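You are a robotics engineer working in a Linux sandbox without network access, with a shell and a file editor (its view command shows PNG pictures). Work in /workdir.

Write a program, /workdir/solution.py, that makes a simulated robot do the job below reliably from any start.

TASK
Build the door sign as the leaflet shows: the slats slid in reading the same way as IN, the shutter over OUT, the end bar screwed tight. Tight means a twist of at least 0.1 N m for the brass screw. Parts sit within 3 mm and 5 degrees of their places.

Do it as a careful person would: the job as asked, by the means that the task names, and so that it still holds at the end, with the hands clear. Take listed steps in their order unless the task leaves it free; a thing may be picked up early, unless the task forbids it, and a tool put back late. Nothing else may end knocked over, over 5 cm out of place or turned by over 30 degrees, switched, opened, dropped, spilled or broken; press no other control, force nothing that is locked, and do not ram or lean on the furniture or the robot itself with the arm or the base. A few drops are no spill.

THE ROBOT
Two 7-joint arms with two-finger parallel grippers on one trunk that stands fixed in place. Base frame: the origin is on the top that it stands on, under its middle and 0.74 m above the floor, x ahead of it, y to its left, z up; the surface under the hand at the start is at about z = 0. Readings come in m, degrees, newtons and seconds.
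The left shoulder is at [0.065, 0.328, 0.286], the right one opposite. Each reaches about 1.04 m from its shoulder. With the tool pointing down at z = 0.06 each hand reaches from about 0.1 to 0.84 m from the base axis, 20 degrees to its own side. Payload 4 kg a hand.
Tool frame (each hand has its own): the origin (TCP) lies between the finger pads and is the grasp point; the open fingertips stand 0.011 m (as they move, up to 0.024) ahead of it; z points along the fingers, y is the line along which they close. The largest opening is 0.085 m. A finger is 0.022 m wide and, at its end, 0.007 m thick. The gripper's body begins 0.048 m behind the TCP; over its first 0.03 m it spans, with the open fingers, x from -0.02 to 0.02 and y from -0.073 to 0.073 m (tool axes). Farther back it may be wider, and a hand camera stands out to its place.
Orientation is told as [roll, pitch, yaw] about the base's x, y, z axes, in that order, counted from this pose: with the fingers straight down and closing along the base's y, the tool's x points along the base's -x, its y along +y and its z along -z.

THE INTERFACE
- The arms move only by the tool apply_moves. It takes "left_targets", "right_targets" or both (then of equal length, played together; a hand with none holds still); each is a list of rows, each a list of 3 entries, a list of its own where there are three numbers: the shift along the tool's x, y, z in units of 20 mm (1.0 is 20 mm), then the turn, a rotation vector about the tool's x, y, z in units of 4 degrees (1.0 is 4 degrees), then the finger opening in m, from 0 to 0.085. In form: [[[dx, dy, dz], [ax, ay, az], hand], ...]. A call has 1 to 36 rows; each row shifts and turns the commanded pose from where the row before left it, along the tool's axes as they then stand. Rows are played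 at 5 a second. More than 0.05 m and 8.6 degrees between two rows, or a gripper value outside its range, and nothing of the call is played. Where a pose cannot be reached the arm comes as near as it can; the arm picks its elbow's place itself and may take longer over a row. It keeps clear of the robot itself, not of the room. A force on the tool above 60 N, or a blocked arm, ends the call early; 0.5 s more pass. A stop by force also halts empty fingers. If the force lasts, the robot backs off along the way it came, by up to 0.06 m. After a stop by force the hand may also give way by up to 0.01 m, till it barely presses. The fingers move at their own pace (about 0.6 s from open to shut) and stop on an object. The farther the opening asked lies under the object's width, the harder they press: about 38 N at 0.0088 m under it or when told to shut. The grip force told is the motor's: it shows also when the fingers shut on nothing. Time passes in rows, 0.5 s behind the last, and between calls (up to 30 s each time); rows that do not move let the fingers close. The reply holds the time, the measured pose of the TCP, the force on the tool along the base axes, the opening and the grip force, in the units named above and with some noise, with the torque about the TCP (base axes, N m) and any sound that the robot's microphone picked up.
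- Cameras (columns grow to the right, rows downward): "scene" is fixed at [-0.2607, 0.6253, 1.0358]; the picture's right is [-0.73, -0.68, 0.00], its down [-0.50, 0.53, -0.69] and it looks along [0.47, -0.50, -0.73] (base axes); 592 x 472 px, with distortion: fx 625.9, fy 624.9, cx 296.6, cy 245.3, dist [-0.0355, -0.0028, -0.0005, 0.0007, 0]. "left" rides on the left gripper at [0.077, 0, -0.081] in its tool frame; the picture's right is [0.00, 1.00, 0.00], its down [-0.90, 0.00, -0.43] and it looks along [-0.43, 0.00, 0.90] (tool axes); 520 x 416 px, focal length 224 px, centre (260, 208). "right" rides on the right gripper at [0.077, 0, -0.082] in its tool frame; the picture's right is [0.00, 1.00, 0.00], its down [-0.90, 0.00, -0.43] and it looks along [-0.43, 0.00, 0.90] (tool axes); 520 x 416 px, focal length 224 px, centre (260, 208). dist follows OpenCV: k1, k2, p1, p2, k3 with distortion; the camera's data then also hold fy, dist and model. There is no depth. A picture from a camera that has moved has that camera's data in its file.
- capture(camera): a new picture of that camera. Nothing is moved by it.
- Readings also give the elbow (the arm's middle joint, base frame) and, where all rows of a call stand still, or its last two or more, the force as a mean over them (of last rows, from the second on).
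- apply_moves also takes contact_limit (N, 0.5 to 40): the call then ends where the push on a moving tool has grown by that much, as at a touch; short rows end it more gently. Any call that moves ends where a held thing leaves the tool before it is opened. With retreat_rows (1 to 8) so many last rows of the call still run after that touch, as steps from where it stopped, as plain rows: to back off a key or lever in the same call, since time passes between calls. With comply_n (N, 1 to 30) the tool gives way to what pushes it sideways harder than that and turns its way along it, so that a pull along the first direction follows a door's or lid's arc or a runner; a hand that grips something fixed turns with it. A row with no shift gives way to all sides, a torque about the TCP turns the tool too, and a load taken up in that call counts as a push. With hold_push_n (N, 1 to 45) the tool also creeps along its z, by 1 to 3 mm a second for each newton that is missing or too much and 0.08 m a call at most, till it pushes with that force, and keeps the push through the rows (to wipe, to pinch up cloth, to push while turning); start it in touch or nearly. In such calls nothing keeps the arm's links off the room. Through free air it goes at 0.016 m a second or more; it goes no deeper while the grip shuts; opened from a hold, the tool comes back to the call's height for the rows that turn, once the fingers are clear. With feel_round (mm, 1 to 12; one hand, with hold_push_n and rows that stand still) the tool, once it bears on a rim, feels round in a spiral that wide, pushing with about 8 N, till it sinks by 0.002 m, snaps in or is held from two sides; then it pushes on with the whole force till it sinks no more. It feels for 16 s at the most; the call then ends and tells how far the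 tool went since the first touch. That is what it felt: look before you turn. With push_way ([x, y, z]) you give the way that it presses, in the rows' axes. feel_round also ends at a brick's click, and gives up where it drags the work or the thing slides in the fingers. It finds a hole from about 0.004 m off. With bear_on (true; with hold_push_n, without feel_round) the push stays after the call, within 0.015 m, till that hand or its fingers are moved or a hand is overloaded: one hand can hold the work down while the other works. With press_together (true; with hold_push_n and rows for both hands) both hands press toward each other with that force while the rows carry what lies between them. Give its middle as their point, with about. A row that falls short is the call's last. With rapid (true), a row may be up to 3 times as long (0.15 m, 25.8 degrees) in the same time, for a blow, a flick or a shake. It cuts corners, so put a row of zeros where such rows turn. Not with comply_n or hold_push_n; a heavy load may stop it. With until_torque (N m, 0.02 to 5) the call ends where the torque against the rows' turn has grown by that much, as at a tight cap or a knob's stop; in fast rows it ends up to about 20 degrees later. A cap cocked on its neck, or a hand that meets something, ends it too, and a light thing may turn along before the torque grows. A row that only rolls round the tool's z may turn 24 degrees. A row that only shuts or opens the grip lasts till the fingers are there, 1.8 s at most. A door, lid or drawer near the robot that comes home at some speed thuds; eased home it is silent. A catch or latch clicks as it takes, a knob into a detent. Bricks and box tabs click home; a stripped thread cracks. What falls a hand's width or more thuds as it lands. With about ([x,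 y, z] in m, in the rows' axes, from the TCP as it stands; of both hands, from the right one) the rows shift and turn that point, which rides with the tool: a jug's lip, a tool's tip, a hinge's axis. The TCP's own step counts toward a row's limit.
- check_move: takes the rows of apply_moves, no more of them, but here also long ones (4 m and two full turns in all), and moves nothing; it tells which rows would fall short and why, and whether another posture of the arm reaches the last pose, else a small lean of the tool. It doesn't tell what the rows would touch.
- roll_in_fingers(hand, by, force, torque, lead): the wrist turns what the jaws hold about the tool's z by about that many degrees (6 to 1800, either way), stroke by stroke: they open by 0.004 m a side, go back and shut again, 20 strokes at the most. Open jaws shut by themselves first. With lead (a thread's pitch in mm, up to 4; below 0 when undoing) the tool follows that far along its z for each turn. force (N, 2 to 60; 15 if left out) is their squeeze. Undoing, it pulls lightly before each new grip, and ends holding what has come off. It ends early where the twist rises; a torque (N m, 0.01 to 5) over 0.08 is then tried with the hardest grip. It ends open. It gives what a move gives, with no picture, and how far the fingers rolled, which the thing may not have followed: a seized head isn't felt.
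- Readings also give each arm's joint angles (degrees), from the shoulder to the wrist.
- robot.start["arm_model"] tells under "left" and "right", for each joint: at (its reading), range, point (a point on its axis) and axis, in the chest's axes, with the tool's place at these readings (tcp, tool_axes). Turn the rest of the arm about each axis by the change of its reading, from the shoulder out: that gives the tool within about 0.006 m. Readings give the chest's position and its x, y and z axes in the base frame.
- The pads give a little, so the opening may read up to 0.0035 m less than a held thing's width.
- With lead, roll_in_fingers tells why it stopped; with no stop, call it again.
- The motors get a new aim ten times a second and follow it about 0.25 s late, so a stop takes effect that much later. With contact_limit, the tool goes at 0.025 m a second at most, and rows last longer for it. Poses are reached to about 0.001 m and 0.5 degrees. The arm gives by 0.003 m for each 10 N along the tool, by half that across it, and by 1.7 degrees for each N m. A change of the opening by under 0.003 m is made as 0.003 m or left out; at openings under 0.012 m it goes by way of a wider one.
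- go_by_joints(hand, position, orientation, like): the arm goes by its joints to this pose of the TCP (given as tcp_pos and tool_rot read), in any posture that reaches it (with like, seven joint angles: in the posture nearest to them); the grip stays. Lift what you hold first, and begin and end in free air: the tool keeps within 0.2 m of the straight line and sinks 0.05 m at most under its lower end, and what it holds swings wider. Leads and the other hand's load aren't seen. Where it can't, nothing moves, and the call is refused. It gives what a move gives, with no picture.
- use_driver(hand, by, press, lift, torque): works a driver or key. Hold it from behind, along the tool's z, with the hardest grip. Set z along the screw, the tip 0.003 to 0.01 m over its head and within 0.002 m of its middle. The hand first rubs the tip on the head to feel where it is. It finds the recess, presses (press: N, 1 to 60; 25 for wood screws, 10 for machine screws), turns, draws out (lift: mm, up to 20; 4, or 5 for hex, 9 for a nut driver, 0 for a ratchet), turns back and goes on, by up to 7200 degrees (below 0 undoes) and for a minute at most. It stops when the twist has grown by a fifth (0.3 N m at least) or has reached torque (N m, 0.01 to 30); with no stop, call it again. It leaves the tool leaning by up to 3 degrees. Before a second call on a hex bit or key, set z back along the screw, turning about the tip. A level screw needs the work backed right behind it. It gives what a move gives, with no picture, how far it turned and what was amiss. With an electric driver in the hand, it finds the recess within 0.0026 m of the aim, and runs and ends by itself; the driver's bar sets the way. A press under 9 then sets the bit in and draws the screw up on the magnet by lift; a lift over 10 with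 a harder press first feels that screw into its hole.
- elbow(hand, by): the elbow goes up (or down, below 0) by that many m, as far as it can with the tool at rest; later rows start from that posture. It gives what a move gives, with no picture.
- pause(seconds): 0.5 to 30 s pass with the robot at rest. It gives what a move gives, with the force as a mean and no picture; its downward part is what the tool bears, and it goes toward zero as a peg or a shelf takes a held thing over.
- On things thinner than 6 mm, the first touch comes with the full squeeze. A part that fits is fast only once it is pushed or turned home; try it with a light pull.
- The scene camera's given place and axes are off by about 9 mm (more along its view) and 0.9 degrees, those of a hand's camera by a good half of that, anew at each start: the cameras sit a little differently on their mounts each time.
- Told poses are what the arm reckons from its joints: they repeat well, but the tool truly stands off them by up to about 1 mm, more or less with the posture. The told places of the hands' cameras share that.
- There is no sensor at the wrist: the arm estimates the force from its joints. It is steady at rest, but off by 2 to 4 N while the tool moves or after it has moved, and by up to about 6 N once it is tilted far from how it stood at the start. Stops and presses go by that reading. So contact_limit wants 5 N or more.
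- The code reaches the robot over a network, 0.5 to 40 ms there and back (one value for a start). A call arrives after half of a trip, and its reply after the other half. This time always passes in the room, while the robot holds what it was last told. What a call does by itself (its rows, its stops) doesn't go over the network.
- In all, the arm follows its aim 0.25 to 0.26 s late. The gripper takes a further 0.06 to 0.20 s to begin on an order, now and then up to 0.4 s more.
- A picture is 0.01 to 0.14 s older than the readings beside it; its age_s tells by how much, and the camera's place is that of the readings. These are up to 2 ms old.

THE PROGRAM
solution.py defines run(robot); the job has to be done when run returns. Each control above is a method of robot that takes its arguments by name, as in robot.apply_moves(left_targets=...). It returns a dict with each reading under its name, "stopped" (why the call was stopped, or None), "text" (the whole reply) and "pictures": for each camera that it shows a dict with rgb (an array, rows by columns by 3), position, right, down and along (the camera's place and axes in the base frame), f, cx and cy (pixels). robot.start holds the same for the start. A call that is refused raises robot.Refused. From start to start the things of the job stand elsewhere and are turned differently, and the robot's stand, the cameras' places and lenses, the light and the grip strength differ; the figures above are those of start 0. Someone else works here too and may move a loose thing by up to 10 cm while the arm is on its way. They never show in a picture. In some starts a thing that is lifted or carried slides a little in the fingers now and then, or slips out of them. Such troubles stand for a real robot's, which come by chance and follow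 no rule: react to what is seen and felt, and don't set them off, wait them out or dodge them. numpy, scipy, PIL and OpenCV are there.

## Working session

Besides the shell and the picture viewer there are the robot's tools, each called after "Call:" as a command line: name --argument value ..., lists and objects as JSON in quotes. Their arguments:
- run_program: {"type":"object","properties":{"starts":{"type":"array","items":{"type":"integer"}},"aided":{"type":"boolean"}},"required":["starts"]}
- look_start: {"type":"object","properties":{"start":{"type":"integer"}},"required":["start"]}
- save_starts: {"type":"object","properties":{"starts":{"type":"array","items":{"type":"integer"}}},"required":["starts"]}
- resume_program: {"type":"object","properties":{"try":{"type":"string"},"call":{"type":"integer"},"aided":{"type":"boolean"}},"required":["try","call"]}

Start 0 reads:
time: 0.0
left_tcp_pos: [0.3626, 0.2823, 0.3278]
left_tool_rot: [0.1, 0.0, -0.1]
left_ft_force: [0.0, 0.0, 0.0]
left_moment: [0.0, 0.0, 0.0]
left_grip_width: 0.0853
left_gripper_force: 0.1
left_joint angles: [117.6, -35.3, 68.5, 104.3, 32.6, 90.3, 127.0]
left_elbow: [0.179, 0.5371, 0.6329]
right_tcp_pos: [0.4443, -0.1181, 0.2448]
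right_tool_rot: [0.0, 0.0, 0.0]
right_ft_force: [0.0, 0.0, 0.0]
right_moment: [0.0, 0.0, 0.0]
right_grip_width: 0.0853
right_gripper_force: 0.1
right_joint angles: [4.8, 24.9, -34.9, 91.5, 15.1, 68.3, 137.2]
right_elbow: [0.2339, -0.3222, 0.6689]
chest position: [-0.0002, -0.0001, 0.2858]
chest axes: [[1.0, 0.0004, 0.0], [-0.0004, 1.0, 0.0], [0.0, 0.0, 1.0]]
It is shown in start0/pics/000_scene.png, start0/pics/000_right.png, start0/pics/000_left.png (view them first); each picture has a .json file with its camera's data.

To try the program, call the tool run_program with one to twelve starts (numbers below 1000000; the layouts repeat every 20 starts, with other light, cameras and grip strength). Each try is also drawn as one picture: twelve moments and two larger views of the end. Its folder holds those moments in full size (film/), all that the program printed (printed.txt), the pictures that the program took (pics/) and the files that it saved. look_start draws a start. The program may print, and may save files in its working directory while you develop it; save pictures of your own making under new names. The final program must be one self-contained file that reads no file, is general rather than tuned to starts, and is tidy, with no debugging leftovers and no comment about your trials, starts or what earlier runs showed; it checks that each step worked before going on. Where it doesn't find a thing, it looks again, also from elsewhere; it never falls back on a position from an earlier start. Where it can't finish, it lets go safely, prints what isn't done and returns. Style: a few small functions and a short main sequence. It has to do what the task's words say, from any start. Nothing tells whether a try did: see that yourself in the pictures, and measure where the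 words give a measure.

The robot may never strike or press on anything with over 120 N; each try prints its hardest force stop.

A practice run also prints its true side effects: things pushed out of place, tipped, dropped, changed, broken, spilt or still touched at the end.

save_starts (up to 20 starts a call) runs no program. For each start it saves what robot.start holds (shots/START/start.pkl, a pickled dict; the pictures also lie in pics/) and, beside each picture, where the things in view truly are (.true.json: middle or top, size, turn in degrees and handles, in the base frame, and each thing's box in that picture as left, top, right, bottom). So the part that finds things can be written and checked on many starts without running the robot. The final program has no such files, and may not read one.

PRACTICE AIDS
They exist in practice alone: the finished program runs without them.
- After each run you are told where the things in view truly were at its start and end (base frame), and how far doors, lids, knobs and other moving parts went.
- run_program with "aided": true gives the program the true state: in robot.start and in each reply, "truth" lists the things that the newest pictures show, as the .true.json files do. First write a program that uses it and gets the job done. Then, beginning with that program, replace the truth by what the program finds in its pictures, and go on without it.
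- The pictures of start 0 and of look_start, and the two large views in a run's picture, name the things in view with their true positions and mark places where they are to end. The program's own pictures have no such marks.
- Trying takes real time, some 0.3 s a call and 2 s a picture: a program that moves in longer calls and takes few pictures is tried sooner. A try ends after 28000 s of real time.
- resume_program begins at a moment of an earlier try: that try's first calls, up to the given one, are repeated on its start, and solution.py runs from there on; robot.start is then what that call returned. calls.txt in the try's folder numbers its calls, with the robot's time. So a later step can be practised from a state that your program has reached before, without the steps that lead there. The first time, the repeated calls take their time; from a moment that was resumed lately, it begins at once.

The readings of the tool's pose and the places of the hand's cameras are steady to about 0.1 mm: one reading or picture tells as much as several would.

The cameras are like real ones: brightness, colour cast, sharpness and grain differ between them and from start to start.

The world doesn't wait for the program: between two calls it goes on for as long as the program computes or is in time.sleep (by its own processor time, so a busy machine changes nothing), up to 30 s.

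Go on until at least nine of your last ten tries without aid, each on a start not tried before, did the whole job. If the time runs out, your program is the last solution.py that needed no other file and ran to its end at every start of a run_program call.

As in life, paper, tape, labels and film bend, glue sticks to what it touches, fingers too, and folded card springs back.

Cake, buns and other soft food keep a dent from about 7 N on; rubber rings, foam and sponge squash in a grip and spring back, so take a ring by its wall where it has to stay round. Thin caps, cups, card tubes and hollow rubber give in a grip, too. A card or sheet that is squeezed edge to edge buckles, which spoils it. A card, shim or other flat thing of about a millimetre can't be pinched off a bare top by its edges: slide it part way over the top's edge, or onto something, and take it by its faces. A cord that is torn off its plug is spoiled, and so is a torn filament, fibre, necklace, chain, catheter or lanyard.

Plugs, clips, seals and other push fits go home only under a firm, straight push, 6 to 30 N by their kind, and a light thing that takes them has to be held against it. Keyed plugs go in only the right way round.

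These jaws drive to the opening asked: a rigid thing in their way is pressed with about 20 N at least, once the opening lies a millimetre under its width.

```bash
cd /workdir; ls -laR . | head -50; cat start0/pics/*.json; nproc; free -g; python3 -c "import cv2, scipy, numpy; print(cv2.__version__, scipy.__version__, numpy.__version__)"; pip list 2>/dev/null
```

```text
.:
total 16
drwxr-xr-x  4 agent agent 4096 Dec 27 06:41 .
drwxr-xr-x 22 root  root  4096 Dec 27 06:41 ..
drwxr-xr-x  2 agent agent 4096 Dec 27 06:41 pics
drwxr-xr-x  3 agent agent 4096 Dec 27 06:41 start0

./pics:
total 8
drwxr-xr-x 2 agent agent 4096 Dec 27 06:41 .
drwxr-xr-x 4 agent agent 4096 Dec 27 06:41 ..

./start0:
total 12
drwxr-xr-x 3 agent agent 4096 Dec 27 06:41 .
drwxr-xr-x 4 agent agent 4096 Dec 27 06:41 ..
drwxr-xr-x 2 agent agent 4096 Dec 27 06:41 pics

./start0/pics:
total 1132
drwxr-xr-x 2 agent agent   4096 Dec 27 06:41 .
drwxr-xr-x 3 agent agent   4096 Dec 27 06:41 ..
-rw-r--r-- 1 agent agent    193 Jan  1  1970 000_left.json
-rw-r--r-- 1 agent agent 371034 Jan  1  1970 000_left.png
-rw-r--r-- 1 agent agent    198 Jan  1  1970 000_right.json
-rw-r--r-- 1 agent agent 356201 Jan  1  1970 000_right.png
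-rw-r--r-- 1 agent agent    280 Jan  1  1970 000_scene.json
-rw-r--r-- 1 agent agent 406170 Jan  1  1970 000_scene.png
{"position": [0.2851, 0.284, 0.4091], "right": [0.003, 1.0, 0.0003], "down": [0.9026, -0.0029, 0.4304], "along": [0.4304, -0.001, -0.9026], "f": 224.2, "cx": 260.0, "cy": 208.0, "age_s": 0.038}{"position": [0.3678, -0.1183, 0.3243], "right": [-0.0005, 1.0, -0.0016], "down": [0.9031, 0.0012, 0.4293], "along": [0.4294, -0.0012, -0.9031], "f": 224.2, "cx": 260.0, "cy": 208.0, "age_s": 0.054}{"position": [-0.2607, 0.6253, 1.0358], "right": [-0.7291, -0.6845, 0.0], "down": [-0.4978, 0.5302, -0.6863], "along": [0.4697, -0.5004, -0.7273], "f": 625.9, "cx": 296.6, "cy": 245.3, "fy": 624.9, "dist": [-0.0355, -0.0028, -0.0005, 0.0007, 0], "model": "radial", "age_s": 0.054}2
               total        used        free      shared  buff/cache   available
Mem:               3           0           3           0           0           3
Swap:              0           0           0
4.12.0 1.16.1 2.3.5
```

View /workdir/start0/pics/000_scene.png

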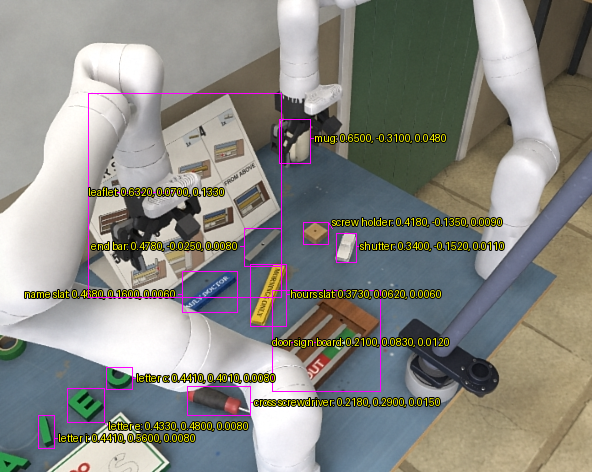

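View /workdir/start0/pics/000_right.png

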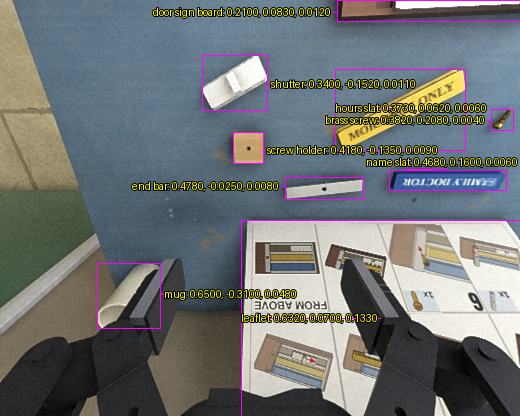

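View /workdir/start0/pics/000_left.png

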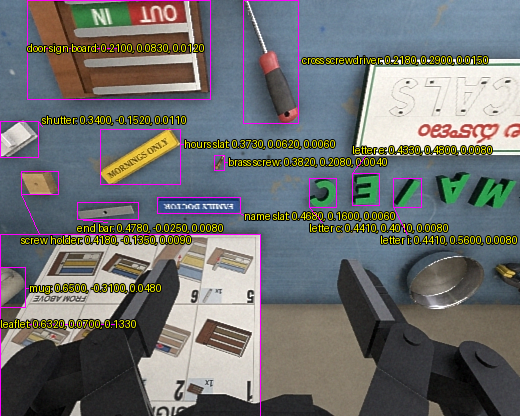

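Call:
save_starts --starts '[0,1,2,3,4,5,6,7,8,9,10,11,12,13,14,15,16,17,18,19]'

```text
shots/0: start.pkl, pics/000_scene.true.json, pics/000_right.true.json, pics/000_left.true.json
shots/1: start.pkl, pics/000_scene.true.json, pics/000_right.true.json, pics/000_left.true.json
shots/2: start.pkl, pics/000_scene.true.json, pics/000_right.true.json, pics/000_left.true.json
shots/3: start.pkl, pics/000_scene.true.json, pics/000_right.true.json, pics/000_left.true.json
shots/4: start.pkl, pics/000_scene.true.json, pics/000_right.true.json, pics/000_left.true.json
shots/5: start.pkl, pics/000_scene.true.json, pics/000_right.true.json, pics/000_left.true.json
shots/6: start.pkl, pics/000_scene.true.json, pics/000_right.true.json, pics/000_left.true.json
shots/7: start.pkl, pics/000_scene.true.json, pics/000_right.true.json, pics/000_left.true.json
shots/8: start.pkl, pics/000_scene.true.json, pics/000_right.true.json, pics/000_left.true.json
shots/9: start.pkl, pics/000_scene.true.json, pics/000_right.true.json, pics/000_left.true.json
shots/10: start.pkl, pics/000_scene.true.json, pics/000_right.true.json, pics/000_left.true.json
shots/11: start.pkl, pics/000_scene.true.json, pics/000_right.true.json, pics/000_left.true.json
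shots/12: start.pkl, pics/000_scene.true.json, pics/000_right.true.json, pics/000_left.true.json
shots/13: start.pkl, pics/000_scene.true.json, pics/000_right.true.json, pics/000_left.true.json
shots/14: start.pkl, pics/000_scene.true.json, pics/000_right.true.json, pics/000_left.true.json
shots/15: start.pkl, pics/000_scene.true.json, pics/000_right.true.json, pics/000_left.true.json
shots/16: start.pkl, pics/000_scene.true.json, pics/000_right.true.json, pics/000_left.true.json
shots/17: start.pkl, pics/000_scene.true.json, pics/000_right.true.json, pics/000_left.true.json
shots/18: start.pkl, pics/000_scene.true.json, pics/000_right.true.json, pics/000_left.true.json
shots/19: start.pkl, pics/000_scene.true.json, pics/000_right.true.json, pics/000_left.true.json
```

Call:
look_start --start 1

```text
time: 0.0
left_tcp_pos: [0.5434, -0.0034, 0.3484]
left_tool_rot: [-0.1, 0.0, 0.2]
left_ft_force: [0.0, 0.0, 0.0]
left_moment: [0.0, 0.0, 0.0]
left_grip_width: 0.0851
left_gripper_force: 0.1
left_joint angles: [32.3, 41.6, -6.4, 38.2, 4.2, 100.3, 143.5]
left_elbow: [0.2981, 0.1859, 0.6009]
right_tcp_pos: [0.1702, -0.6622, 0.3249]
right_tool_rot: [0.0, 0.0, 0.0]
right_ft_force: [0.0, 0.0, 0.0]
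right_moment: [0.0, 0.0, 0.0]
right_grip_width: 0.0851
right_gripper_force: 0.0
right_joint angles: [-54.3, 5.7, 19.8, 97.4, -2.0, 77.2, -105.6]
right_elbow: [0.0809, -0.3692, 0.7039]
chest position: [0.0, 0.0, 0.2858]
chest axes: [[1.0, 0.0004, 0.0], [-0.0004, 1.0, 0.0], [0.0, 0.0, 1.0]]
pictures: runs/002_start1/pics/000_scene.png, runs/002_start1/pics/000_right.png, runs/002_start1/pics/000_left.png
```

```bash
cd /workdir; ls shots/0 shots/0/pics; cat shots/0/pics/000_scene.true.json; echo; cat shots/0/pics/000_right.true.json; python3 -c "
import pickle
s=pickle.load(open('shots/0/start.pkl','rb'))
for k,v in s.items():
    if k=='pictures':
        for c,p in v.items(): print(c,{a:(b if a!='rgb' else b.shape) for a,b in p.items()})
    else: print(k,repr(v))
"
```

```text
shots/0:
pics
start.pkl

shots/0/pics:
000_left.json
000_left.png
000_left.true.json
000_right.json
000_right.png
000_right.true.json
000_scene.json
000_scene.png
000_scene.true.json
{"time_s": 0.0, "things": [{"name": "door sign board", "centre": [0.21, 0.083, 0.012], "size": [0.23, 0.124, 0.024], "yaw": -88.0, "tilt": 0, "foot_top_z": [0.0, 0.024], "box": [272, 290, 380, 391]}, {"name": "name slat", "centre": [0.468, 0.16, 0.006], "size": [0.159, 0.031, 0.011], "yaw": -90.0, "tilt": 0, "foot_top_z": [0.0, 0.011], "box": [182, 271, 237, 312]}, {"name": "hours slat", "centre": [0.373, 0.062, 0.006], "size": [0.159, 0.031, 0.011], "yaw": 118.0, "tilt": 0, "foot_top_z": [0.0, 0.011], "box": [250, 264, 286, 326]}, {"name": "shutter", "centre": [0.34, -0.152, 0.011], "size": [0.079, 0.031, 0.021], "yaw": 117.0, "tilt": 0, "foot_top_z": [0.0, 0.021], "box": [336, 233, 356, 262]}, {"name": "end bar", "centre": [0.478, -0.025, 0.008], "size": [0.017, 0.112, 0.016], "yaw": 7.0, "tilt": 0, "foot_top_z":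 [0.0, 0.016], "box": [244, 228, 281, 266]}, {"name": "brass screw", "centre": [0.382, 0.208, 0.004], "size": [0.011, 0.011, 0.026], "yaw": 147.0, "tilt": 82, "foot_top_z": [-0.003, 0.011]}, {"name": "screw holder", "centre": [0.418, -0.135, 0.009], "size": [0.04, 0.04, 0.017], "yaw": -90.0, "tilt": 0, "foot_top_z": [0.0, 0.017], "box": [303, 222, 328, 244]}, {"name": "leaflet", "centre": [0.632, 0.07, 0.133], "size": [0.42, 0.193, 0.265], "yaw": -90.0, "tilt": 0, "foot_top_z": [0.0, 0.265], "box": [88, 93, 281, 297]}, {"name": "cross screwdriver", "centre": [0.218, 0.29, 0.015], "size": [0.204, 0.034, 0.031], "yaw": -156.0, "tilt": 0, "foot_top_z": [0.0, 0.031], "handles": [[0.27, 0.313, 0.015]], "box": [187, 386, 250, 415]}, {"name": "letter c", "centre": [0.441, 0.401, 0.008], "size": [0.043, 0.054, 0.016], "yaw": -104.0, "tilt": 0, "foot_top_z": [0.0, 0.016], "box": [106, 367, 132, 389]}, {"name": "mug", "centre": [0.65, -0.31, 0.048], "size": [0.116, 0.078, 0.095], "yaw": 130.0, "tilt": 0, "foot_top_z": [0.0, 0.095], "handles": [[0.616, -0.269, 0.056]], "box": [279, 119, 310, 163]}, {"name": "letter e", "centre": [0.433, 0.48, 0.008], "size": [0.038, 0.054, 0.016], "yaw": -84.0, "tilt": 0, "foot_top_z": [0.0, 0.016], "box": [67, 388, 104, 422]}, {"name": "letter i", "centre": [0.441, 0.56, 0.008], "size": [0.013, 0.054, 0.016], "yaw": -110.0, "tilt": 0, "foot_top_z": [0.0, 0.016], "box": [38, 415, 54, 448]}]}
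{"time_s": 0.0, "things": [{"name": "door sign board", "centre": [0.21, 0.083, 0.012], "size": [0.23, 0.124, 0.024], "yaw": -88.0, "tilt": 0, "foot_top_z": [0.0, 0.024], "box": [337, 0, 520, 21]}, {"name": "name slat", "centre": [0.468, 0.16, 0.006], "size": [0.159, 0.031, 0.011], "yaw": -90.0, "tilt": 0, "foot_top_z": [0.0, 0.011], "box": [389, 170, 506, 190]}, {"name": "hours slat", "centre": [0.373, 0.062, 0.006], "size": [0.159, 0.031, 0.011], "yaw": 118.0, "tilt": 0, "foot_top_z": [0.0, 0.011], "box": [335, 69, 465, 150]}, {"name": "shutter", "centre": [0.34, -0.152, 0.011], "size": [0.079, 0.031, 0.021], "yaw": 117.0, "tilt": 0, "foot_top_z": [0.0, 0.021], "box": [202, 55, 267, 110]}, {"name": "end bar", "centre": [0.478, -0.025, 0.008], "size": [0.017, 0.112, 0.016], "yaw": 7.0, "tilt": 0, "foot_top_z": [0.0, 0.016], "box": [285, 177, 363, 199]}, {"name": "brass screw", "centre": [0.382, 0.208, 0.004], "size": [0.011, 0.011, 0.026], "yaw": 147.0, "tilt": 82, "foot_top_z": [-0.003, 0.011], "box": [491, 109, 513, 130]}, {"name": "screw holder", "centre": [0.418, -0.135, 0.009], "size": [0.04, 0.04, 0.017], "yaw": -90.0, "tilt": 0, "foot_top_z": [0.0, 0.017], "box": [233, 132, 263, 163]}, {"name": "leaflet", "centre": [0.632, 0.07, 0.133], "size": [0.42, 0.193, 0.265], "yaw": -90.0, "tilt": 0, "foot_top_z": [0.0, 0.265], "box": [241, 220, 520, 416]}, {"name": "cross screwdriver", "centre": [0.218, 0.29, 0.015], "size": [0.204, 0.034, 0.031], "yaw": -156.0, "tilt": 0, "foot_top_z": [0.0, 0.031], "handles": [[0.27, 0.313, 0.015]]}, {"name": "letter c", "centre": [0.441, 0.401, 0.008], "size": [0.043, 0.054, 0.016], "yaw": -104.0, "tilt": 0, "foot_top_z": [0.0, 0.016]}, {"name": "mug", "centre": [0.65, -0.31, 0.048], "size": [0.116, 0.078, 0.095], "yaw": 130.0, "tilt":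 0, "foot_top_z": [0.0, 0.095], "handles": [[0.616, -0.269, 0.056]], "box": [97, 263, 160, 328]}, {"name": "letter e", "centre": [0.433, 0.48, 0.008], "size": [0.038, 0.054, 0.016], "yaw": -84.0, "tilt": 0, "foot_top_z": [0.0, 0.016]}, {"name": "letter i", "centre": [0.441, 0.56, 0.008], "size": [0.013, 0.054, 0.016], "yaw": -110.0, "tilt": 0, "foot_top_z": [0.0, 0.016]}]}stopped None
text 'time: 0.0\nleft_tcp_pos: [0.3626, 0.2823, 0.3278]\nleft_tool_rot: [0.1, 0.0, -0.1]\nleft_ft_force: [0.0, 0.0, 0.0]\nleft_moment: [0.0, 0.0, 0.0]\nleft_grip_width: 0.0853\nleft_gripper_force: 0.1\nleft_joint angles: [117.6, -35.3, 68.5, 104.3, 32.6, 90.3, 127.0]\nleft_elbow: [0.179, 0.5371, 0.6329]\nright_tcp_pos: [0.4443, -0.1181, 0.2448]\nright_tool_rot: [0.0, 0.0, 0.0]\nright_ft_force: [0.0, 0.0, 0.0]\nright_moment: [0.0, 0.0, 0.0]\nright_grip_width: 0.0853\nright_gripper_force: 0.1\nright_joint angles: [4.8, 24.9, -34.9, 91.5, 15.1, 68.3, 137.2]\nright_elbow: [0.2339, -0.3222, 0.6689]\nchest position: [-0.0002, -0.0001, 0.2858]\nchest axes: [[1.0, 0.0004, 0.0], [-0.0004, 1.0, 0.0], [0.0, 0.0, 1.0]]'
time 0.0
left_tcp_pos [0.3626, 0.2823, 0.3278]
left_tool_rot [0.1, 0.0, -0.1]
left_ft_force [0.0, 0.0, 0.0]
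left_moment [0.0, 0.0, 0.0]
left_grip_width 0.0853
left_gripper_force 0.1
left_joint angles [117.6, -35.3, 68.5, 104.3, 32.6, 90.3, 127.0]
left_elbow [0.179, 0.5371, 0.6329]
right_tcp_pos [0.4443, -0.1181, 0.2448]
right_tool_rot [0.0, 0.0, 0.0]
right_ft_force [0.0, 0.0, 0.0]
right_moment [0.0, 0.0, 0.0]
right_grip_width 0.0853
right_gripper_force 0.1
right_joint angles [4.8, 24.9, -34.9, 91.5, 15.1, 68.3, 137.2]
right_elbow [0.2339, -0.3222, 0.6689]
chest position [-0.0002, -0.0001, 0.2858]
chest axes [[1.0, 0.0004, 0.0], [-0.0004, 1.0, 0.0], [0.0, 0.0, 1.0]]
scene {'position': array([-0.2607,  0.6253,  1.0358]), 'right': array([-0.7291, -0.6845,  0.    ]), 'down': array([-0.4978,  0.5302, -0.6863]), 'along': array([ 0.4697, -0.5004, -0.7273]), 'f': 625.9, 'cx': 296.6, 'cy': 245.3, 'fy': 624.9, 'dist': array([-0.0355, -0.0028, -0.0005,  0.0007,  0.    ]), 'model': 'radial', 'age_s': 0.054, 'rgb': (472, 592, 3)}
right {'position': array([ 0.3678, -0.1183,  0.3243]), 'right': array([-5.0e-04,  1.0e+00, -1.6e-03]), 'down': array([0.9031, 0.0012, 0.4293]), 'along': array([ 0.4294, -0.0012, -0.9031]), 'f': 224.2, 'cx': 260.0, 'cy': 208.0, 'age_s': 0.054, 'rgb': (416, 520, 3)}
left {'position': array([0.2851, 0.284 , 0.4091]), 'right': array([3.e-03, 1.e+00, 3.e-04]), 'down': array([ 0.9026, -0.0029,  0.4304]), 'along': array([ 0.4304, -0.001 , -0.9026]), 'f': 224.2, 'cx': 260.0, 'cy': 208.0, 'age_s': 0.038, 'rgb': (416, 520, 3)}
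arm_model {'left': {'at': [117.61, -35.32, 68.53, 104.26, 32.63, 90.3, 126.98], 'range': [[-175.0, 175.0], [-126.0, 126.0], [-175.0, 175.0], [2.0, 145.0], [-175.0, 175.0], [-117.0, 117.0], [-175.0, 175.0]], 'point': [[0.06, 0.33, -0.1283], [0.0648, 0.3275, 0.0], [0.1268, 0.4323, 0.1717], [0.1788, 0.5369, 0.3468], [0.2994, 0.3668, 0.3511], [0.3627, 0.2819, 0.3515], [0.3627, 0.2821, 0.1841]], 'axis': [[0.0, 0.0, -1.0], [0.8861, -0.4634, 0.0], [0.2679, 0.5123, 0.8159], [0.6762, 0.5033, -0.538], [0.5992, -0.8006, 0.0041], [0.8006, 0.5992, 0.0013], [0.0004, 0.0016, -1.0]], 'slides': [False, False, False, False, False, False, False], 'tcp': [0.3627, 0.2823, 0.042], 'tool_axes': [[-1.0, 0.0029, -0.0004], [0.0029, 1.0, 0.0016], [0.0004, 0.0016, -1.0]]}, 'right': {'at': [4.83, 24.95, -34.91, 91.48, 15.06, 68.35, 137.2], 'range': [[-175.0, 175.0], [-126.0, 126.0], [-175.0, 175.0], [2.0, 145.0], [-175.0, 175.0], [-117.0, 117.0], [-175.0, 175.0]], 'point': [[0.06, -0.33, -0.1283], [0.0605, -0.3354, 0.0], [0.1494, -0.3342, 0.1908], [0.2341, -0.3218, 0.3831], [0.3724, -0.1852, 0.3077], [0.4445, -0.1182, 0.2686], [0.4444, -0.1181, 0.1011]], 'axis': [[0.0, 0.0, 1.0], [-0.0842, 0.9964, 0.0], [-0.4203, -0.0355, -0.9067], [-0.5861, 0.7735, 0.2414], [-0.6817, -0.6317, 0.3692], [-0.6798, 0.7334, -0.0002], [0.0, 0.0003, 1.0]], 'slides': [False, False, False, False, False, False, False], 'tcp': [0.4444, -0.1182, -0.0409], 'tool_axes': [[-1.0, -0.0005, 0.0001], [-0.0005, 1.0, -0.0003], [0.0, -0.0003, -1.0]]}}
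```

View /workdir/runs/002_start1/pics/000_scene.png

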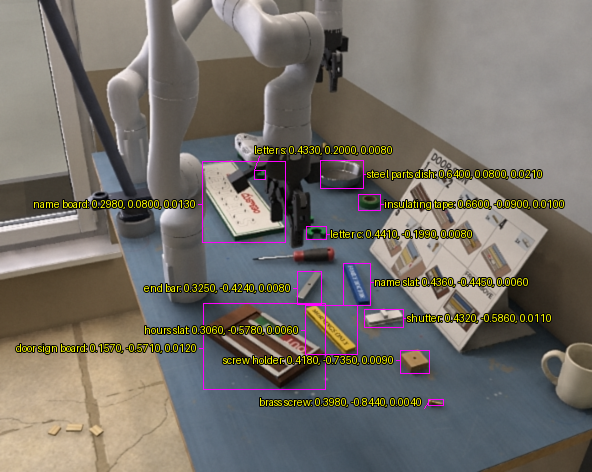

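```bash
cd /workdir; cat > tab.py <<'E'
import json,pickle,glob,sys
import numpy as np
for i in range(20):
    s=pickle.load(open(f'shots/{i}/start.pkl','rb'))
    T={}
    for f in glob.glob(f'shots/{i}/pics/*.true.json'):
        for t in json.load(open(f))['things']: T[t['name']]=t
    print('==',i,'L',s['left_tcp_pos'],s['left_tool_rot'],'R',s['right_tcp_pos'],s['right_tool_rot'],'cam',s['pictures']['scene']['position'], s['pictures']['scene']['rgb'].shape,s['pictures']['left']['rgb'].shape,s['pictures']['left']['f'],s['pictures']['right']['f'], s['chest position'])
    for n,t in T.items():
        if n.startswith('letter'): continue
        print('   ',n.ljust(20),t['centre'],t['size'],t['yaw'],t['tilt'],t.get('handles',''))
E
python3 tab.py
```

```text
== 0 L [0.3626, 0.2823, 0.3278] [0.1, 0.0, -0.1] R [0.4443, -0.1181, 0.2448] [0.0, 0.0, 0.0] cam [-0.2607  0.6253  1.0358] (472, 592, 3) (416, 520, 3) 224.2 224.2 [-0.0002, -0.0001, 0.2858]
    door sign board      [0.21, 0.083, 0.012] [0.23, 0.124, 0.024] -88.0 0 
    name slat            [0.468, 0.16, 0.006] [0.159, 0.031, 0.011] -90.0 0 
    hours slat           [0.373, 0.062, 0.006] [0.159, 0.031, 0.011] 118.0 0 
    shutter              [0.34, -0.152, 0.011] [0.079, 0.031, 0.021] 117.0 0 
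    end bar              [0.478, -0.025, 0.008] [0.017, 0.112, 0.016] 7.0 0 
    brass screw          [0.382, 0.208, 0.004] [0.011, 0.011, 0.026] 147.0 82 
    screw holder         [0.418, -0.135, 0.009] [0.04, 0.04, 0.017] -90.0 0 
    leaflet              [0.632, 0.07, 0.133] [0.42, 0.193, 0.265] -90.0 0 
    cross screwdriver    [0.218, 0.29, 0.015] [0.204, 0.034, 0.031] -156.0 0 [[0.27, 0.313, 0.015]]
    mug                  [0.65, -0.31, 0.048] [0.116, 0.078, 0.095] 130.0 0 [[0.616, -0.269, 0.056]]
== 1 L [0.5434, -0.0034, 0.3484] [-0.1, 0.0, 0.2] R [0.1702, -0.6622, 0.3249] [0.0, 0.0, 0.0] cam [-0.1817 -1.5211  0.8526] (472, 592, 3) (416, 520, 3) 224.2 224.2 [0.0, 0.0, 0.2858]
    door sign board      [0.157, -0.571, 0.012] [0.23, 0.124, 0.024] 113.0 0 
    name slat            [0.436, -0.445, 0.006] [0.159, 0.031, 0.011] -104.0 0 
    hours slat           [0.306, -0.578, 0.006] [0.159, 0.031, 0.011] -82.0 0 
    shutter              [0.432, -0.586, 0.011] [0.079, 0.031, 0.021] -5.0 0 
    end bar              [0.325, -0.424, 0.008] [0.017, 0.112, 0.016] 134.0 0 
    brass screw          [0.398, -0.844, 0.004] [0.011, 0.011, 0.026] -90.0 82 
    steel parts dish     [0.64, 0.08, 0.021] [0.15, 0.146, 0.042] 90.0 0 
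    insulating tape      [0.66, -0.09, 0.01] [0.062, 0.062, 0.019] 90.0 0 
    screw holder         [0.418, -0.735, 0.009] [0.04, 0.04, 0.017] -90.0 0 
    name board           [0.298, 0.08, 0.013] [0.47, 0.14, 0.025] -90.0 0 
== 2 L [0.3896, 0.2446, 0.3222] [0.0, 0.0, 0.0] R [0.446, -0.1153, 0.2444] [0.0, -0.1, -0.1] cam [-0.6059 -0.3712  0.7914] (472, 592, 3) (416, 520, 3) 224.2 224.2 [-0.0, 0.0002, 0.2857]
    door sign board      [0.196, 0.098, 0.012] [0.23, 0.124, 0.024] 43.0 0 
    name slat            [0.377, -0.029, 0.006] [0.159, 0.031, 0.011] -132.0 0 
    hours slat           [0.328, 0.067, 0.006] [0.159, 0.031, 0.011] -146.0 0 
    shutter              [0.08, -0.117, 0.011] [0.079, 0.031, 0.021] -76.0 0 
    end bar              [0.204, -0.158, 0.008] [0.017, 0.112, 0.016] -121.0 0 
    brass screw          [0.008, -0.08, 0.004] [0.011, 0.011, 0.026] 68.0 82 
    leaflet              [0.425, -0.185, 0.133] [0.42, 0.193, 0.265] -135.0 0 
    cross screwdriver    [0.351, 0.273, 0.015] [0.204, 0.034, 0.031] 121.0 0 [[0.38, 0.224, 0.015]]
    screw holder         [0.129, -0.179, 0.009] [0.04, 0.04, 0.017] -135.0 0 
    insulating tape      [0.757, 0.106, 0.01] [0.062, 0.062, 0.019] 45.0 0 
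== 3 L [0.4492, 0.3057, 0.2654] [0.0, 0.0, 0.0] R [0.4304, -0.1622, 0.3311] [0.0, 0.0, 0.0] cam [-0.1481  0.4718  0.8062] (472, 592, 3) (416, 520, 3) 224.2 224.2 [0.0, -0.0001, 0.2858]
    door sign board      [0.171, 0.112, 0.012] [0.23, 0.124, 0.024] -99.0 0 
    name slat            [0.422, 0.196, 0.006] [0.159, 0.031, 0.011] -89.0 0 
    hours slat           [0.323, 0.123, 0.006] [0.159, 0.031, 0.011] -89.0 0 
    shutter              [0.401, -0.046, 0.011] [0.079, 0.031, 0.021] 158.0 0 
    end bar              [0.282, -0.24, 0.008] [0.017, 0.112, 0.016] -100.0 0 
    brass screw          [0.324, -0.079, 0.004] [0.011, 0.011, 0.026] -169.0 82 
    leaflet              [0.57, 0.134, 0.133] [0.42, 0.193, 0.265] -92.0 0 
    screw holder         [0.368, -0.135, 0.009] [0.04, 0.04, 0.017] -90.0 0 
    cross screwdriver    [0.227, 0.342, 0.015] [0.204, 0.034, 0.031] 176.0 0 [[0.284, 0.338, 0.015]]
    insulating tape      [0.61, 0.51, 0.01] [0.062, 0.062, 0.019] 90.0 0 
    mug                  [0.6, -0.31, 0.048] [0.116, 0.078, 0.095] 130.0 0 [[0.566, -0.269, 0.056]]
== 4 L [0.4995, 0.3699, 0.2962] [0.0, 0.0, 0.0] R [0.3727, -0.0479, 0.2894] [-0.1, -0.2, 0.1] cam [-0.1526 -0.3517  0.7778] (472, 592, 3) (416, 520, 3) 224.2 224.2 [-0.0001, 0.0001, 0.2859]
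    door sign board      [0.248, 0.118, 0.012] [0.23, 0.124, 0.024] -105.0 0 
    name slat            [0.471, 0.143, 0.006] [0.159, 0.031, 0.011] -94.0 0 
    hours slat           [0.38, 0.18, 0.006] [0.159, 0.031, 0.011] -87.0 0 
    shutter              [0.264, -0.073, 0.011] [0.079, 0.031, 0.021] 113.0 0 
    end bar              [0.365, -0.112, 0.008] [0.017, 0.112, 0.016] -177.0 0 
    brass screw          [0.352, -0.223, 0.004] [0.011, 0.011, 0.026] 44.0 82 
    screw holder         [0.418, -0.135, 0.009] [0.04, 0.04, 0.017] -90.0 0 
    leaflet              [0.626, 0.01, 0.133] [0.42, 0.193, 0.265] -91.0 0 
    insulating tape      [0.66, 0.51, 0.01] [0.062, 0.062, 0.019] 90.0 0 
    cross screwdriver    [0.234, 0.342, 0.015] [0.204, 0.034, 0.031] -144.0 0 [[0.28, 0.375, 0.015]]
    steel parts dish     [0.64, 0.68, 0.021] [0.15, 0.146, 0.042] 90.0 0 
== 5 L [0.3756, -0.0187, 0.2456] [0.0, 0.0, 0.0] R [0.4531, -0.6051, 0.2614] [0.0, 0.0, 0.0] cam [-0.6126 -0.997   0.8216] (472, 592, 3) (416, 520, 3) 224.2 224.2 [0.0001, 0.0, 0.2859]
    door sign board      [0.158, -0.128, 0.012] [0.23, 0.124, 0.024] -79.0 0 
    name slat            [0.373, 0.074, 0.006] [0.159, 0.031, 0.011] -101.0 0 
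    hours slat           [0.189, 0.079, 0.006] [0.159, 0.031, 0.011] -46.0 0 
    shutter              [0.356, -0.141, 0.011] [0.079, 0.031, 0.021] -113.0 0 
    end bar              [0.428, -0.329, 0.008] [0.017, 0.112, 0.016] 137.0 0 
    brass screw          [0.222, -0.299, 0.004] [0.011, 0.011, 0.026] 21.0 82 
    leaflet              [0.568, 0.035, 0.133] [0.42, 0.193, 0.265] -93.0 0 
    screw holder         [0.368, -0.235, 0.009] [0.04, 0.04, 0.017] -90.0 0 
    mug                  [0.6, -0.41, 0.048] [0.116, 0.078, 0.095] 130.0 0 [[0.566, -0.369, 0.056]]
    cross screwdriver    [0.221, 0.203, 0.015] [0.204, 0.034, 0.031] 174.0 0 [[0.278, 0.197, 0.015]]
== 6 L [0.4043, 0.3637, 0.3103] [0.0, 0.0, 0.1] R [0.3754, -0.0242, 0.2672] [0.0, 0.0, 0.1] cam [-0.087   0.713   1.1308] (472, 592, 3) (416, 520, 3) 224.2 224.2 [-0.0001, -0.0, 0.2858]
    door sign board      [0.246, 0.087, 0.012] [0.23, 0.124, 0.024] -43.0 0 
    name slat            [0.494, 0.086, 0.006] [0.159, 0.031, 0.011] -97.0 0 
    hours slat           [0.412, 0.172, 0.006] [0.159, 0.031, 0.011] -90.0 0 
    shutter              [0.241, -0.11, 0.011] [0.079, 0.031, 0.021] 95.0 0 
    end bar              [0.421, -0.001, 0.008] [0.017, 0.112, 0.016] -173.0 0 
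    brass screw          [0.49, -0.159, 0.004] [0.011, 0.011, 0.026] 61.0 82 
    screw holder         [0.418, -0.135, 0.009] [0.04, 0.04, 0.017] -90.0 0 
    leaflet              [0.632, 0.07, 0.133] [0.42, 0.193, 0.265] -90.0 0 
    cross screwdriver    [0.237, 0.31, 0.015] [0.204, 0.034, 0.031] -168.0 0 [[0.292, 0.322, 0.015]]
    insulating tape      [0.66, 0.51, 0.01] [0.062, 0.062, 0.019] 90.0 0 
== 7 L [0.4488, 0.0986, 0.2705] [0.0, 0.0, 0.0] R [0.4686, -0.4074, 0.2705] [0.0, 0.0, 0.1] cam [-0.0994  0.3259  0.8254] (472, 592, 3) (416, 520, 3) 224.2 224.2 [-0.0003, 0.0001, 0.286]
    door sign board      [0.194, 0.005, 0.012] [0.23, 0.124, 0.024] -113.0 0 
    name slat            [0.408, 0.035, 0.006] [0.159, 0.031, 0.011] -92.0 0 
    hours slat           [0.355, -0.053, 0.006] [0.159, 0.031, 0.011] -90.0 0 
    shutter              [0.463, -0.299, 0.011] [0.079, 0.031, 0.021] -94.0 0 
    end bar              [0.159, -0.2, 0.008] [0.017, 0.112, 0.016] 15.0 0 
    brass screw          [0.329, -0.178, 0.004] [0.011, 0.011, 0.026] 157.0 82 
    leaflet              [0.582, -0.03, 0.133] [0.42, 0.193, 0.265] -90.0 0 
    mug                  [0.6, -0.41, 0.048] [0.116, 0.078, 0.095] 130.0 0 [[0.566, -0.369, 0.056]]
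    screw holder         [0.368, -0.235, 0.009] [0.04, 0.04, 0.017] -90.0 0 
    cross screwdriver    [0.231, 0.215, 0.015] [0.204, 0.034, 0.031] 158.0 0 [[0.283, 0.194, 0.015]]
    insulating tape      [0.61, 0.41, 0.01] [0.062, 0.062, 0.019] 90.0 0 
== 8 L [0.4807, 0.2533, 0.252] [0.0, 0.0, 0.0] R [0.4477, -0.1041, 0.3] [0.0, 0.0, 0.0] cam [-0.0284  0.5075  0.7666] (472, 592, 3) (416, 520, 3) 224.2 224.2 [-0.0, 0.0, 0.2858]
    door sign board      [0.237, 0.114, 0.012] [0.23, 0.124, 0.024] -44.0 0 
    name slat            [0.489, 0.055, 0.006] [0.159, 0.031, 0.011] 87.0 0 
    hours slat           [0.431, 0.213, 0.006] [0.159, 0.031, 0.011] -93.0 0 
    shutter              [0.178, -0.135, 0.011] [0.079, 0.031, 0.021] 107.0 0 
    end bar              [0.327, -0.24, 0.008] [0.017, 0.112, 0.016] -143.0 0 
    brass screw          [0.404, -0.043, 0.004] [0.011, 0.011, 0.026] -77.0 82 
    leaflet              [0.635, 0.096, 0.133] [0.42, 0.193, 0.265] -90.0 0 
    screw holder         [0.418, -0.135, 0.009] [0.04, 0.04, 0.017] -90.0 0 
    cross screwdriver    [0.268, 0.346, 0.015] [0.204, 0.034, 0.031] -145.0 0 [[0.314, 0.378, 0.015]]
    insulating tape      [0.66, 0.51, 0.01] [0.062, 0.062, 0.019] 90.0 0 
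    mug                  [0.65, -0.31, 0.048] [0.116, 0.078, 0.095] 130.0 0 [[0.616, -0.269, 0.056]]
== 9 L [0.4321, 0.1566, 0.2623] [0.0, 0.0, 0.0] R [0.5157, -0.2925, 0.2762] [0.0, -0.1, 0.0] cam [-0.3739 -1.1029  1.2092] (472, 592, 3) (416, 520, 3) 224.2 224.2 [-0.0001, 0.0001, 0.286]
    door sign board      [0.2, 0.006, 0.012] [0.23, 0.124, 0.024] 59.0 0 
    name slat            [0.465, 0.142, 0.006] [0.159, 0.031, 0.011] 104.0 0 
    hours slat           [0.383, 0.068, 0.006] [0.159, 0.031, 0.011] -89.0 0 
    shutter              [0.28, -0.307, 0.011] [0.079, 0.031, 0.021] 117.0 0 
    end bar              [0.48, -0.132, 0.008] [0.017, 0.112, 0.016] 12.0 0 
    brass screw          [0.442, 0.002, 0.004] [0.011, 0.011, 0.026] 28.0 82 
    mug                  [0.65, -0.36, 0.048] [0.116, 0.078, 0.095] 130.0 0 [[0.616, -0.319, 0.056]]
    cross screwdriver    [0.295, 0.234, 0.015] [0.204, 0.034, 0.031] 180.0 0 [[0.351, 0.234, 0.015]]
    leaflet              [0.632, 0.02, 0.133] [0.42, 0.193, 0.265] -90.0 0 
    screw holder         [0.418, -0.185, 0.009] [0.04, 0.04, 0.017] -90.0 0 Traceback (most recent call last):
  File "/workdir/tab.py", line 11, in <module>
    print('   ',n.ljust(20),t['centre'],t['size'],t['yaw'],t['tilt'],t.get('handles',''))
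                                        ~^^^^^^^^
KeyError: 'size'
```

```bash
cd /workdir; cat > mont.py <<'E'
import cv2,numpy as np
for k in range(0,20,6):
    ims=[]
    for i in range(k,min(k+6,20)):
        im=cv2.imread(f'shots/{i}/pics/000_scene.png'); im=cv2.resize(im,(592,472))
        cv2.putText(im,str(i),(5,25),0,1,(0,0,255),2); ims.append(im)
    while len(ims)<6: ims.append(np.zeros_like(ims[0]))
    cv2.imwrite(f'pics/m{k}.png',np.vstack([np.hstack(ims[:3]),np.hstack(ims[3:])]))
E
python3 mont.py
```

```text
(no output)
```

```bash
cd /workdir; sed -i "s/t\['size'\],t\['yaw'\],t\['tilt'\],t.get('handles','')/t.get('yaw'),t.get('tilt'),t.get('handles',''), ('' if 'size' in t else t)/" tab.py; python3 tab.py | sed -n '/== 9/,$p'
```

```text
== 9 L [0.4321, 0.1566, 0.2623] [0.0, 0.0, 0.0] R [0.5157, -0.2925, 0.2762] [0.0, -0.1, 0.0] cam [-0.3739 -1.1029  1.2092] (472, 592, 3) (416, 520, 3) 224.2 224.2 [-0.0001, 0.0001, 0.286]
    door sign board      [0.2, 0.006, 0.012] 59.0 0  
    name slat            [0.465, 0.142, 0.006] 104.0 0  
    hours slat           [0.383, 0.068, 0.006] -89.0 0  
    shutter              [0.28, -0.307, 0.011] 117.0 0  
    end bar              [0.48, -0.132, 0.008] 12.0 0  
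    brass screw          [0.442, 0.002, 0.004] 28.0 82  
    mug                  [0.65, -0.36, 0.048] 130.0 0 [[0.616, -0.319, 0.056]] 
    cross screwdriver    [0.295, 0.234, 0.015] 180.0 0 [[0.351, 0.234, 0.015]] 
    leaflet              [0.632, 0.02, 0.133] -90.0 0  
    screw holder         [0.418, -0.185, 0.009] -90.0 0  
    light switch rocker  [0.736, -0.35, 0.553] None None [[0.736, -0.35, 0.533]] {'name': 'light switch rocker', 'centre': [0.736, -0.35, 0.553], 'handles': [[0.736, -0.35, 0.533]], 'moves': 'turns', 'axis': [0.0, -1.0, 0.0], 'pivot': [0.737, -0.35, 0.553], 'now': 7.0, 'shut_open': [-7.0, 7.0]}
== 10 L [0.4962, 0.3885, 0.2722] [0.1, -0.1, 0.0] R [0.4533, -0.0792, 0.2932] [0.1, 0.0, -0.1] cam [-0.4079 -0.4798  0.9165] (472, 592, 3) (416, 520, 3) 224.2 224.2 [0.0001, 0.0001, 0.2858]
    door sign board      [0.216, 0.128, 0.012] 91.0 0  
    name slat            [0.435, 0.146, 0.006] -86.0 0  
    hours slat           [0.37, 0.138, 0.006] -84.0 0  
    shutter              [0.269, -0.05, 0.011] -139.0 0  
    end bar              [0.385, -0.08, 0.008] 98.0 0  
    brass screw          [0.423, 0.008, 0.004] -145.0 82  
    leaflet              [0.582, 0.07, 0.133] -90.0 0  
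    screw holder         [0.368, -0.135, 0.009] -90.0 0  
    insulating tape      [0.61, 0.51, 0.01] 90.0 0  
    cross screwdriver    [0.32, 0.297, 0.015] 179.0 0 [[0.377, 0.296, 0.015]] 
    mug                  [0.6, -0.31, 0.048] 130.0 0 [[0.566, -0.269, 0.056]] 
    steel parts dish     [0.59, 0.68, 0.021] 90.0 0  
== 11 L [0.4706, 0.2734, 0.302] [0.0, -0.2, 0.0] R [0.4517, -0.0857, 0.3147] [0.0, 0.0, 0.0] cam [-0.1118  0.3983  0.7893] (472, 592, 3) (416, 520, 3) 224.2 224.2 [-0.0001, 0.0, 0.2857]
    door sign board      [0.243, 0.131, 0.012] -104.0 0  
    name slat            [0.462, 0.129, 0.006] -86.0 0  
    hours slat           [0.373, 0.165, 0.006] -99.0 0  
    shutter              [0.307, -0.108, 0.011] -82.0 0  
    end bar              [0.335, -0.227, 0.008] 145.0 0  
    brass screw          [0.543, -0.194, 0.004] 66.0 82  
    cross screwdriver    [0.381, 0.303, 0.015] 178.0 0 [[0.438, 0.301, 0.015]] 
    screw holder         [0.418, -0.135, 0.009] -90.0 0  
    leaflet              [0.623, 0.075, 0.133] -92.0 0  
    mug                  [0.65, -0.31, 0.048] 130.0 0 [[0.616, -0.269, 0.056]] 
    insulating tape      [0.66, 0.51, 0.01] 90.0 0  
== 12 L [0.3905, 0.2425, 0.3126] [-0.1, 0.0, 0.0] R [0.444, -0.1192, 0.3358] [0.0, 0.0, 0.1] cam [-0.1125  0.4103  0.7607] (472, 592, 3) (416, 520, 3) 224.2 224.2 [-0.0, 0.0002, 0.2859]
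    door sign board      [0.255, 0.072, 0.012] -72.0 0  
    name slat            [0.454, 0.183, 0.006] 94.0 0  
    hours slat           [0.395, 0.161, 0.006] -91.0 0  
    shutter              [0.281, -0.16, 0.011] 117.0 0  
    end bar              [0.429, 0.007, 0.008] 80.0 0  
    brass screw          [0.367, -0.085, 0.004] 143.0 82  
    screw holder         [0.418, -0.135, 0.009] -90.0 0  
    cross screwdriver    [0.241, 0.289, 0.015] -156.0 0 [[0.293, 0.312, 0.015]] 
    leaflet              [0.628, 0.07, 0.133] -90.0 0  
    mug                  [0.65, -0.31, 0.048] 130.0 0 [[0.616, -0.269, 0.056]] 
== 13 L [0.4053, 0.3623, 0.3054] [0.0, -0.1, 0.1] R [0.3766, -0.006, 0.2628] [0.0, -0.1, 0.0] cam [ 0.1291 -0.546   0.5591] (472, 592, 3) (416, 520, 3) 224.2 224.2 [-0.0, 0.0, 0.2858]
    door sign board      [0.28, 0.14, 0.012] -88.0 0  
    name slat            [0.485, 0.167, 0.006] 100.0 0  
    hours slat           [0.41, 0.181, 0.006] -95.0 0  
    shutter              [0.262, -0.028, 0.011] 26.0 0  
    end bar              [0.427, 0.033, 0.008] -78.0 0  
    brass screw          [0.416, -0.038, 0.004] 159.0 82  
    screw holder         [0.418, -0.135, 0.009] -90.0 0  
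    cross screwdriver    [0.312, 0.301, 0.015] 177.0 0 [[0.368, 0.298, 0.015]] 
    leaflet              [0.632, 0.07, 0.133] -90.0 0  
    insulating tape      [0.66, 0.51, 0.01] 90.0 0  
    name board           [0.298, 0.68, 0.013] -90.0 0  
== 14 L [0.4637, 0.284, 0.2438] [0.0, -0.1, 0.0] R [0.4439, -0.123, 0.2953] [0.0, -0.1, 0.0] cam [-0.129   0.3821  0.8551] (472, 592, 3) (416, 520, 3) 224.2 224.2 [-0.0001, -0.0, 0.286]
    door sign board      [0.191, 0.093, 0.012] 99.0 0  
    name slat            [0.459, 0.156, 0.006] -87.0 0  
    hours slat           [0.318, 0.07, 0.006] -102.0 0  
    shutter              [0.313, -0.092, 0.011] 178.0 0  
    end bar              [0.398, -0.004, 0.008] -8.0 0  
    brass screw          [0.475, -0.069, 0.004] -26.0 82  
    leaflet              [0.609, -0.01, 0.133] -87.0 0  
    screw holder         [0.418, -0.135, 0.009] -90.0 0  
    cross screwdriver    [0.222, 0.342, 0.015] -148.0 0 [[0.27, 0.371, 0.015]] 
    insulating tape      [0.66, 0.51, 0.01] 90.0 0  
    mug                  [0.65, -0.31, 0.048] 130.0 0 [[0.616, -0.269, 0.056]] 
== 15 L [0.5082, 0.2763, 0.2573] [0.0, -0.1, 0.0] R [0.4315, -0.1586, 0.3383] [0.0, -0.1, 0.1] cam [-0.2099  0.4533  0.6952] (472, 592, 3) (416, 520, 3) 224.2 224.2 [0.0001, 0.0, 0.2859]
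    door sign board      [0.224, 0.078, 0.012] 8.0 0  
    name slat            [0.478, 0.155, 0.006] -92.0 0  
    hours slat           [0.41, 0.179, 0.006] -85.0 0  
    shutter              [0.2, -0.055, 0.011] 170.0 0  
    end bar              [0.245, -0.205, 0.008] 25.0 0  
    brass screw          [0.317, -0.045, 0.004] 71.0 82  
    leaflet              [0.621, 0.033, 0.133] -89.0 0  
    screw holder         [0.418, -0.135, 0.009] -90.0 0  
    cross screwdriver    [0.271, 0.269, 0.015] -155.0 0 [[0.322, 0.293, 0.015]] 
    insulating tape      [0.66, 0.51, 0.01] 90.0 0  
    mug                  [0.65, -0.31, 0.048] 130.0 0 [[0.616, -0.269, 0.056]] 
== 16 L [0.5405, 0.3904, 0.2511] [-0.1, -0.1, -0.1] R [0.4534, -0.0754, 0.2986] [0.0, 0.0, 0.0] cam [0.1052 0.0431 1.0668] (472, 592, 3) (416, 520, 3) 224.2 224.2 [-0.0, -0.0002, 0.2859]
    door sign board      [0.262, 0.093, 0.012] 89.0 0  
    name slat            [0.434, -0.073, 0.006] -45.0 0  
    hours slat           [0.39, 0.181, 0.006] -76.0 0  
    shutter              [0.31, -0.319, 0.011] -63.0 0  
    end bar              [0.291, -0.16, 0.008] 134.0 0  
    brass screw          [0.267, -0.048, 0.004] -94.0 82  
    insulating tape      [0.66, 0.46, 0.01] 90.0 0  
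    leaflet              [0.631, 0.031, 0.133] -89.0 0  
    screw holder         [0.418, -0.185, 0.009] -90.0 0  
    steel parts dish     [0.64, 0.63, 0.021] 90.0 0  
    cross screwdriver    [0.264, 0.299, 0.015] -179.0 0 [[0.321, 0.3, 0.015]] 
== 17 L [0.4947, 0.2253, 0.3066] [0.1, 0.0, 0.0] R [0.4093, -0.2095, 0.3428] [0.1, -0.1, 0.0] cam [-0.0716  0.3797  0.8524] (472, 592, 3) (416, 520, 3) 224.2 224.2 [-0.0001, 0.0001, 0.2859]
    door sign board      [0.213, 0.015, 0.012] 95.0 0  
    name slat            [0.412, 0.131, 0.006] -94.0 0  
    hours slat           [0.336, 0.038, 0.006] -92.0 0  
    shutter              [0.485, -0.266, 0.011] -92.0 0  
    end bar              [0.422, -0.042, 0.008] -178.0 0  
    brass screw          [0.19, -0.214, 0.004] -155.0 82  
    leaflet              [0.565, 0.085, 0.133] -86.0 0  
    screw holder         [0.368, -0.185, 0.009] -90.0 0  
    cross screwdriver    [0.278, 0.261, 0.015] 177.0 0 [[0.335, 0.258, 0.015]] 
    mug                  [0.6, -0.36, 0.048] 130.0 0 [[0.566, -0.319, 0.056]] 
    insulating tape      [0.61, 0.46, 0.01] 90.0 0  
== 18 L [0.4512, 0.3019, 0.3304] [-0.1, 0.0, 0.0] R [0.4565, -0.0583, 0.2827] [0.0, 0.0, -0.1] cam [0.0235 0.1502 0.993 ] (472, 592, 3) (416, 520, 3) 224.2 224.2 [-0.0, -0.0001, 0.2858]
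    door sign board      [0.179, 0.124, 0.012] 85.0 0  
    name slat            [0.449, 0.158, 0.006] -126.0 0  
    hours slat           [0.315, -0.001, 0.006] -78.0 0  
    shutter              [0.453, -0.221, 0.011] 106.0 0  
    end bar              [0.463, -0.026, 0.008] -175.0 0  
    brass screw          [0.336, -0.193, 0.004] -100.0 82  
    screw holder         [0.418, -0.135, 0.009] -90.0 0  
    leaflet              [0.632, 0.07, 0.133] -90.0 0  
    cross screwdriver    [0.32, 0.295, 0.015] 176.0 0 [[0.377, 0.291, 0.015]] 
    mug                  [0.65, -0.31, 0.048] 130.0 0 [[0.616, -0.269, 0.056]] 
    insulating tape      [0.66, 0.51, 0.01] 90.0 0  
== 19 L [0.4362, 0.1452, 0.2786] [0.0, 0.0, 0.0] R [0.4663, -0.2794, 0.2668] [0.0, 0.0, 0.0] cam [0.0897 0.0628 0.9605] (472, 592, 3) (416, 520, 3) 224.2 224.2 [0.0, 0.0, 0.2859]
    door sign board      [0.234, 0.022, 0.012] -92.0 0  
    name slat            [0.456, 0.109, 0.006] -88.0 0  
    hours slat           [0.35, 0.034, 0.006] -88.0 0  
    shutter              [0.446, -0.14, 0.011] 61.0 0  
    end bar              [0.198, -0.135, 0.008] -94.0 0  
    brass screw          [0.501, -0.05, 0.004] -46.0 82  
    screw holder         [0.418, -0.235, 0.009] -90.0 0  
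    leaflet              [0.632, -0.03, 0.133] -90.0 0  
    mug                  [0.65, -0.41, 0.048] 130.0 0 [[0.616, -0.369, 0.056]] 
    cross screwdriver    [0.244, 0.227, 0.015] 155.0 0 [[0.295, 0.203, 0.015]] 
    insulating tape      [0.66, 0.41, 0.01] 90.0 0  
```

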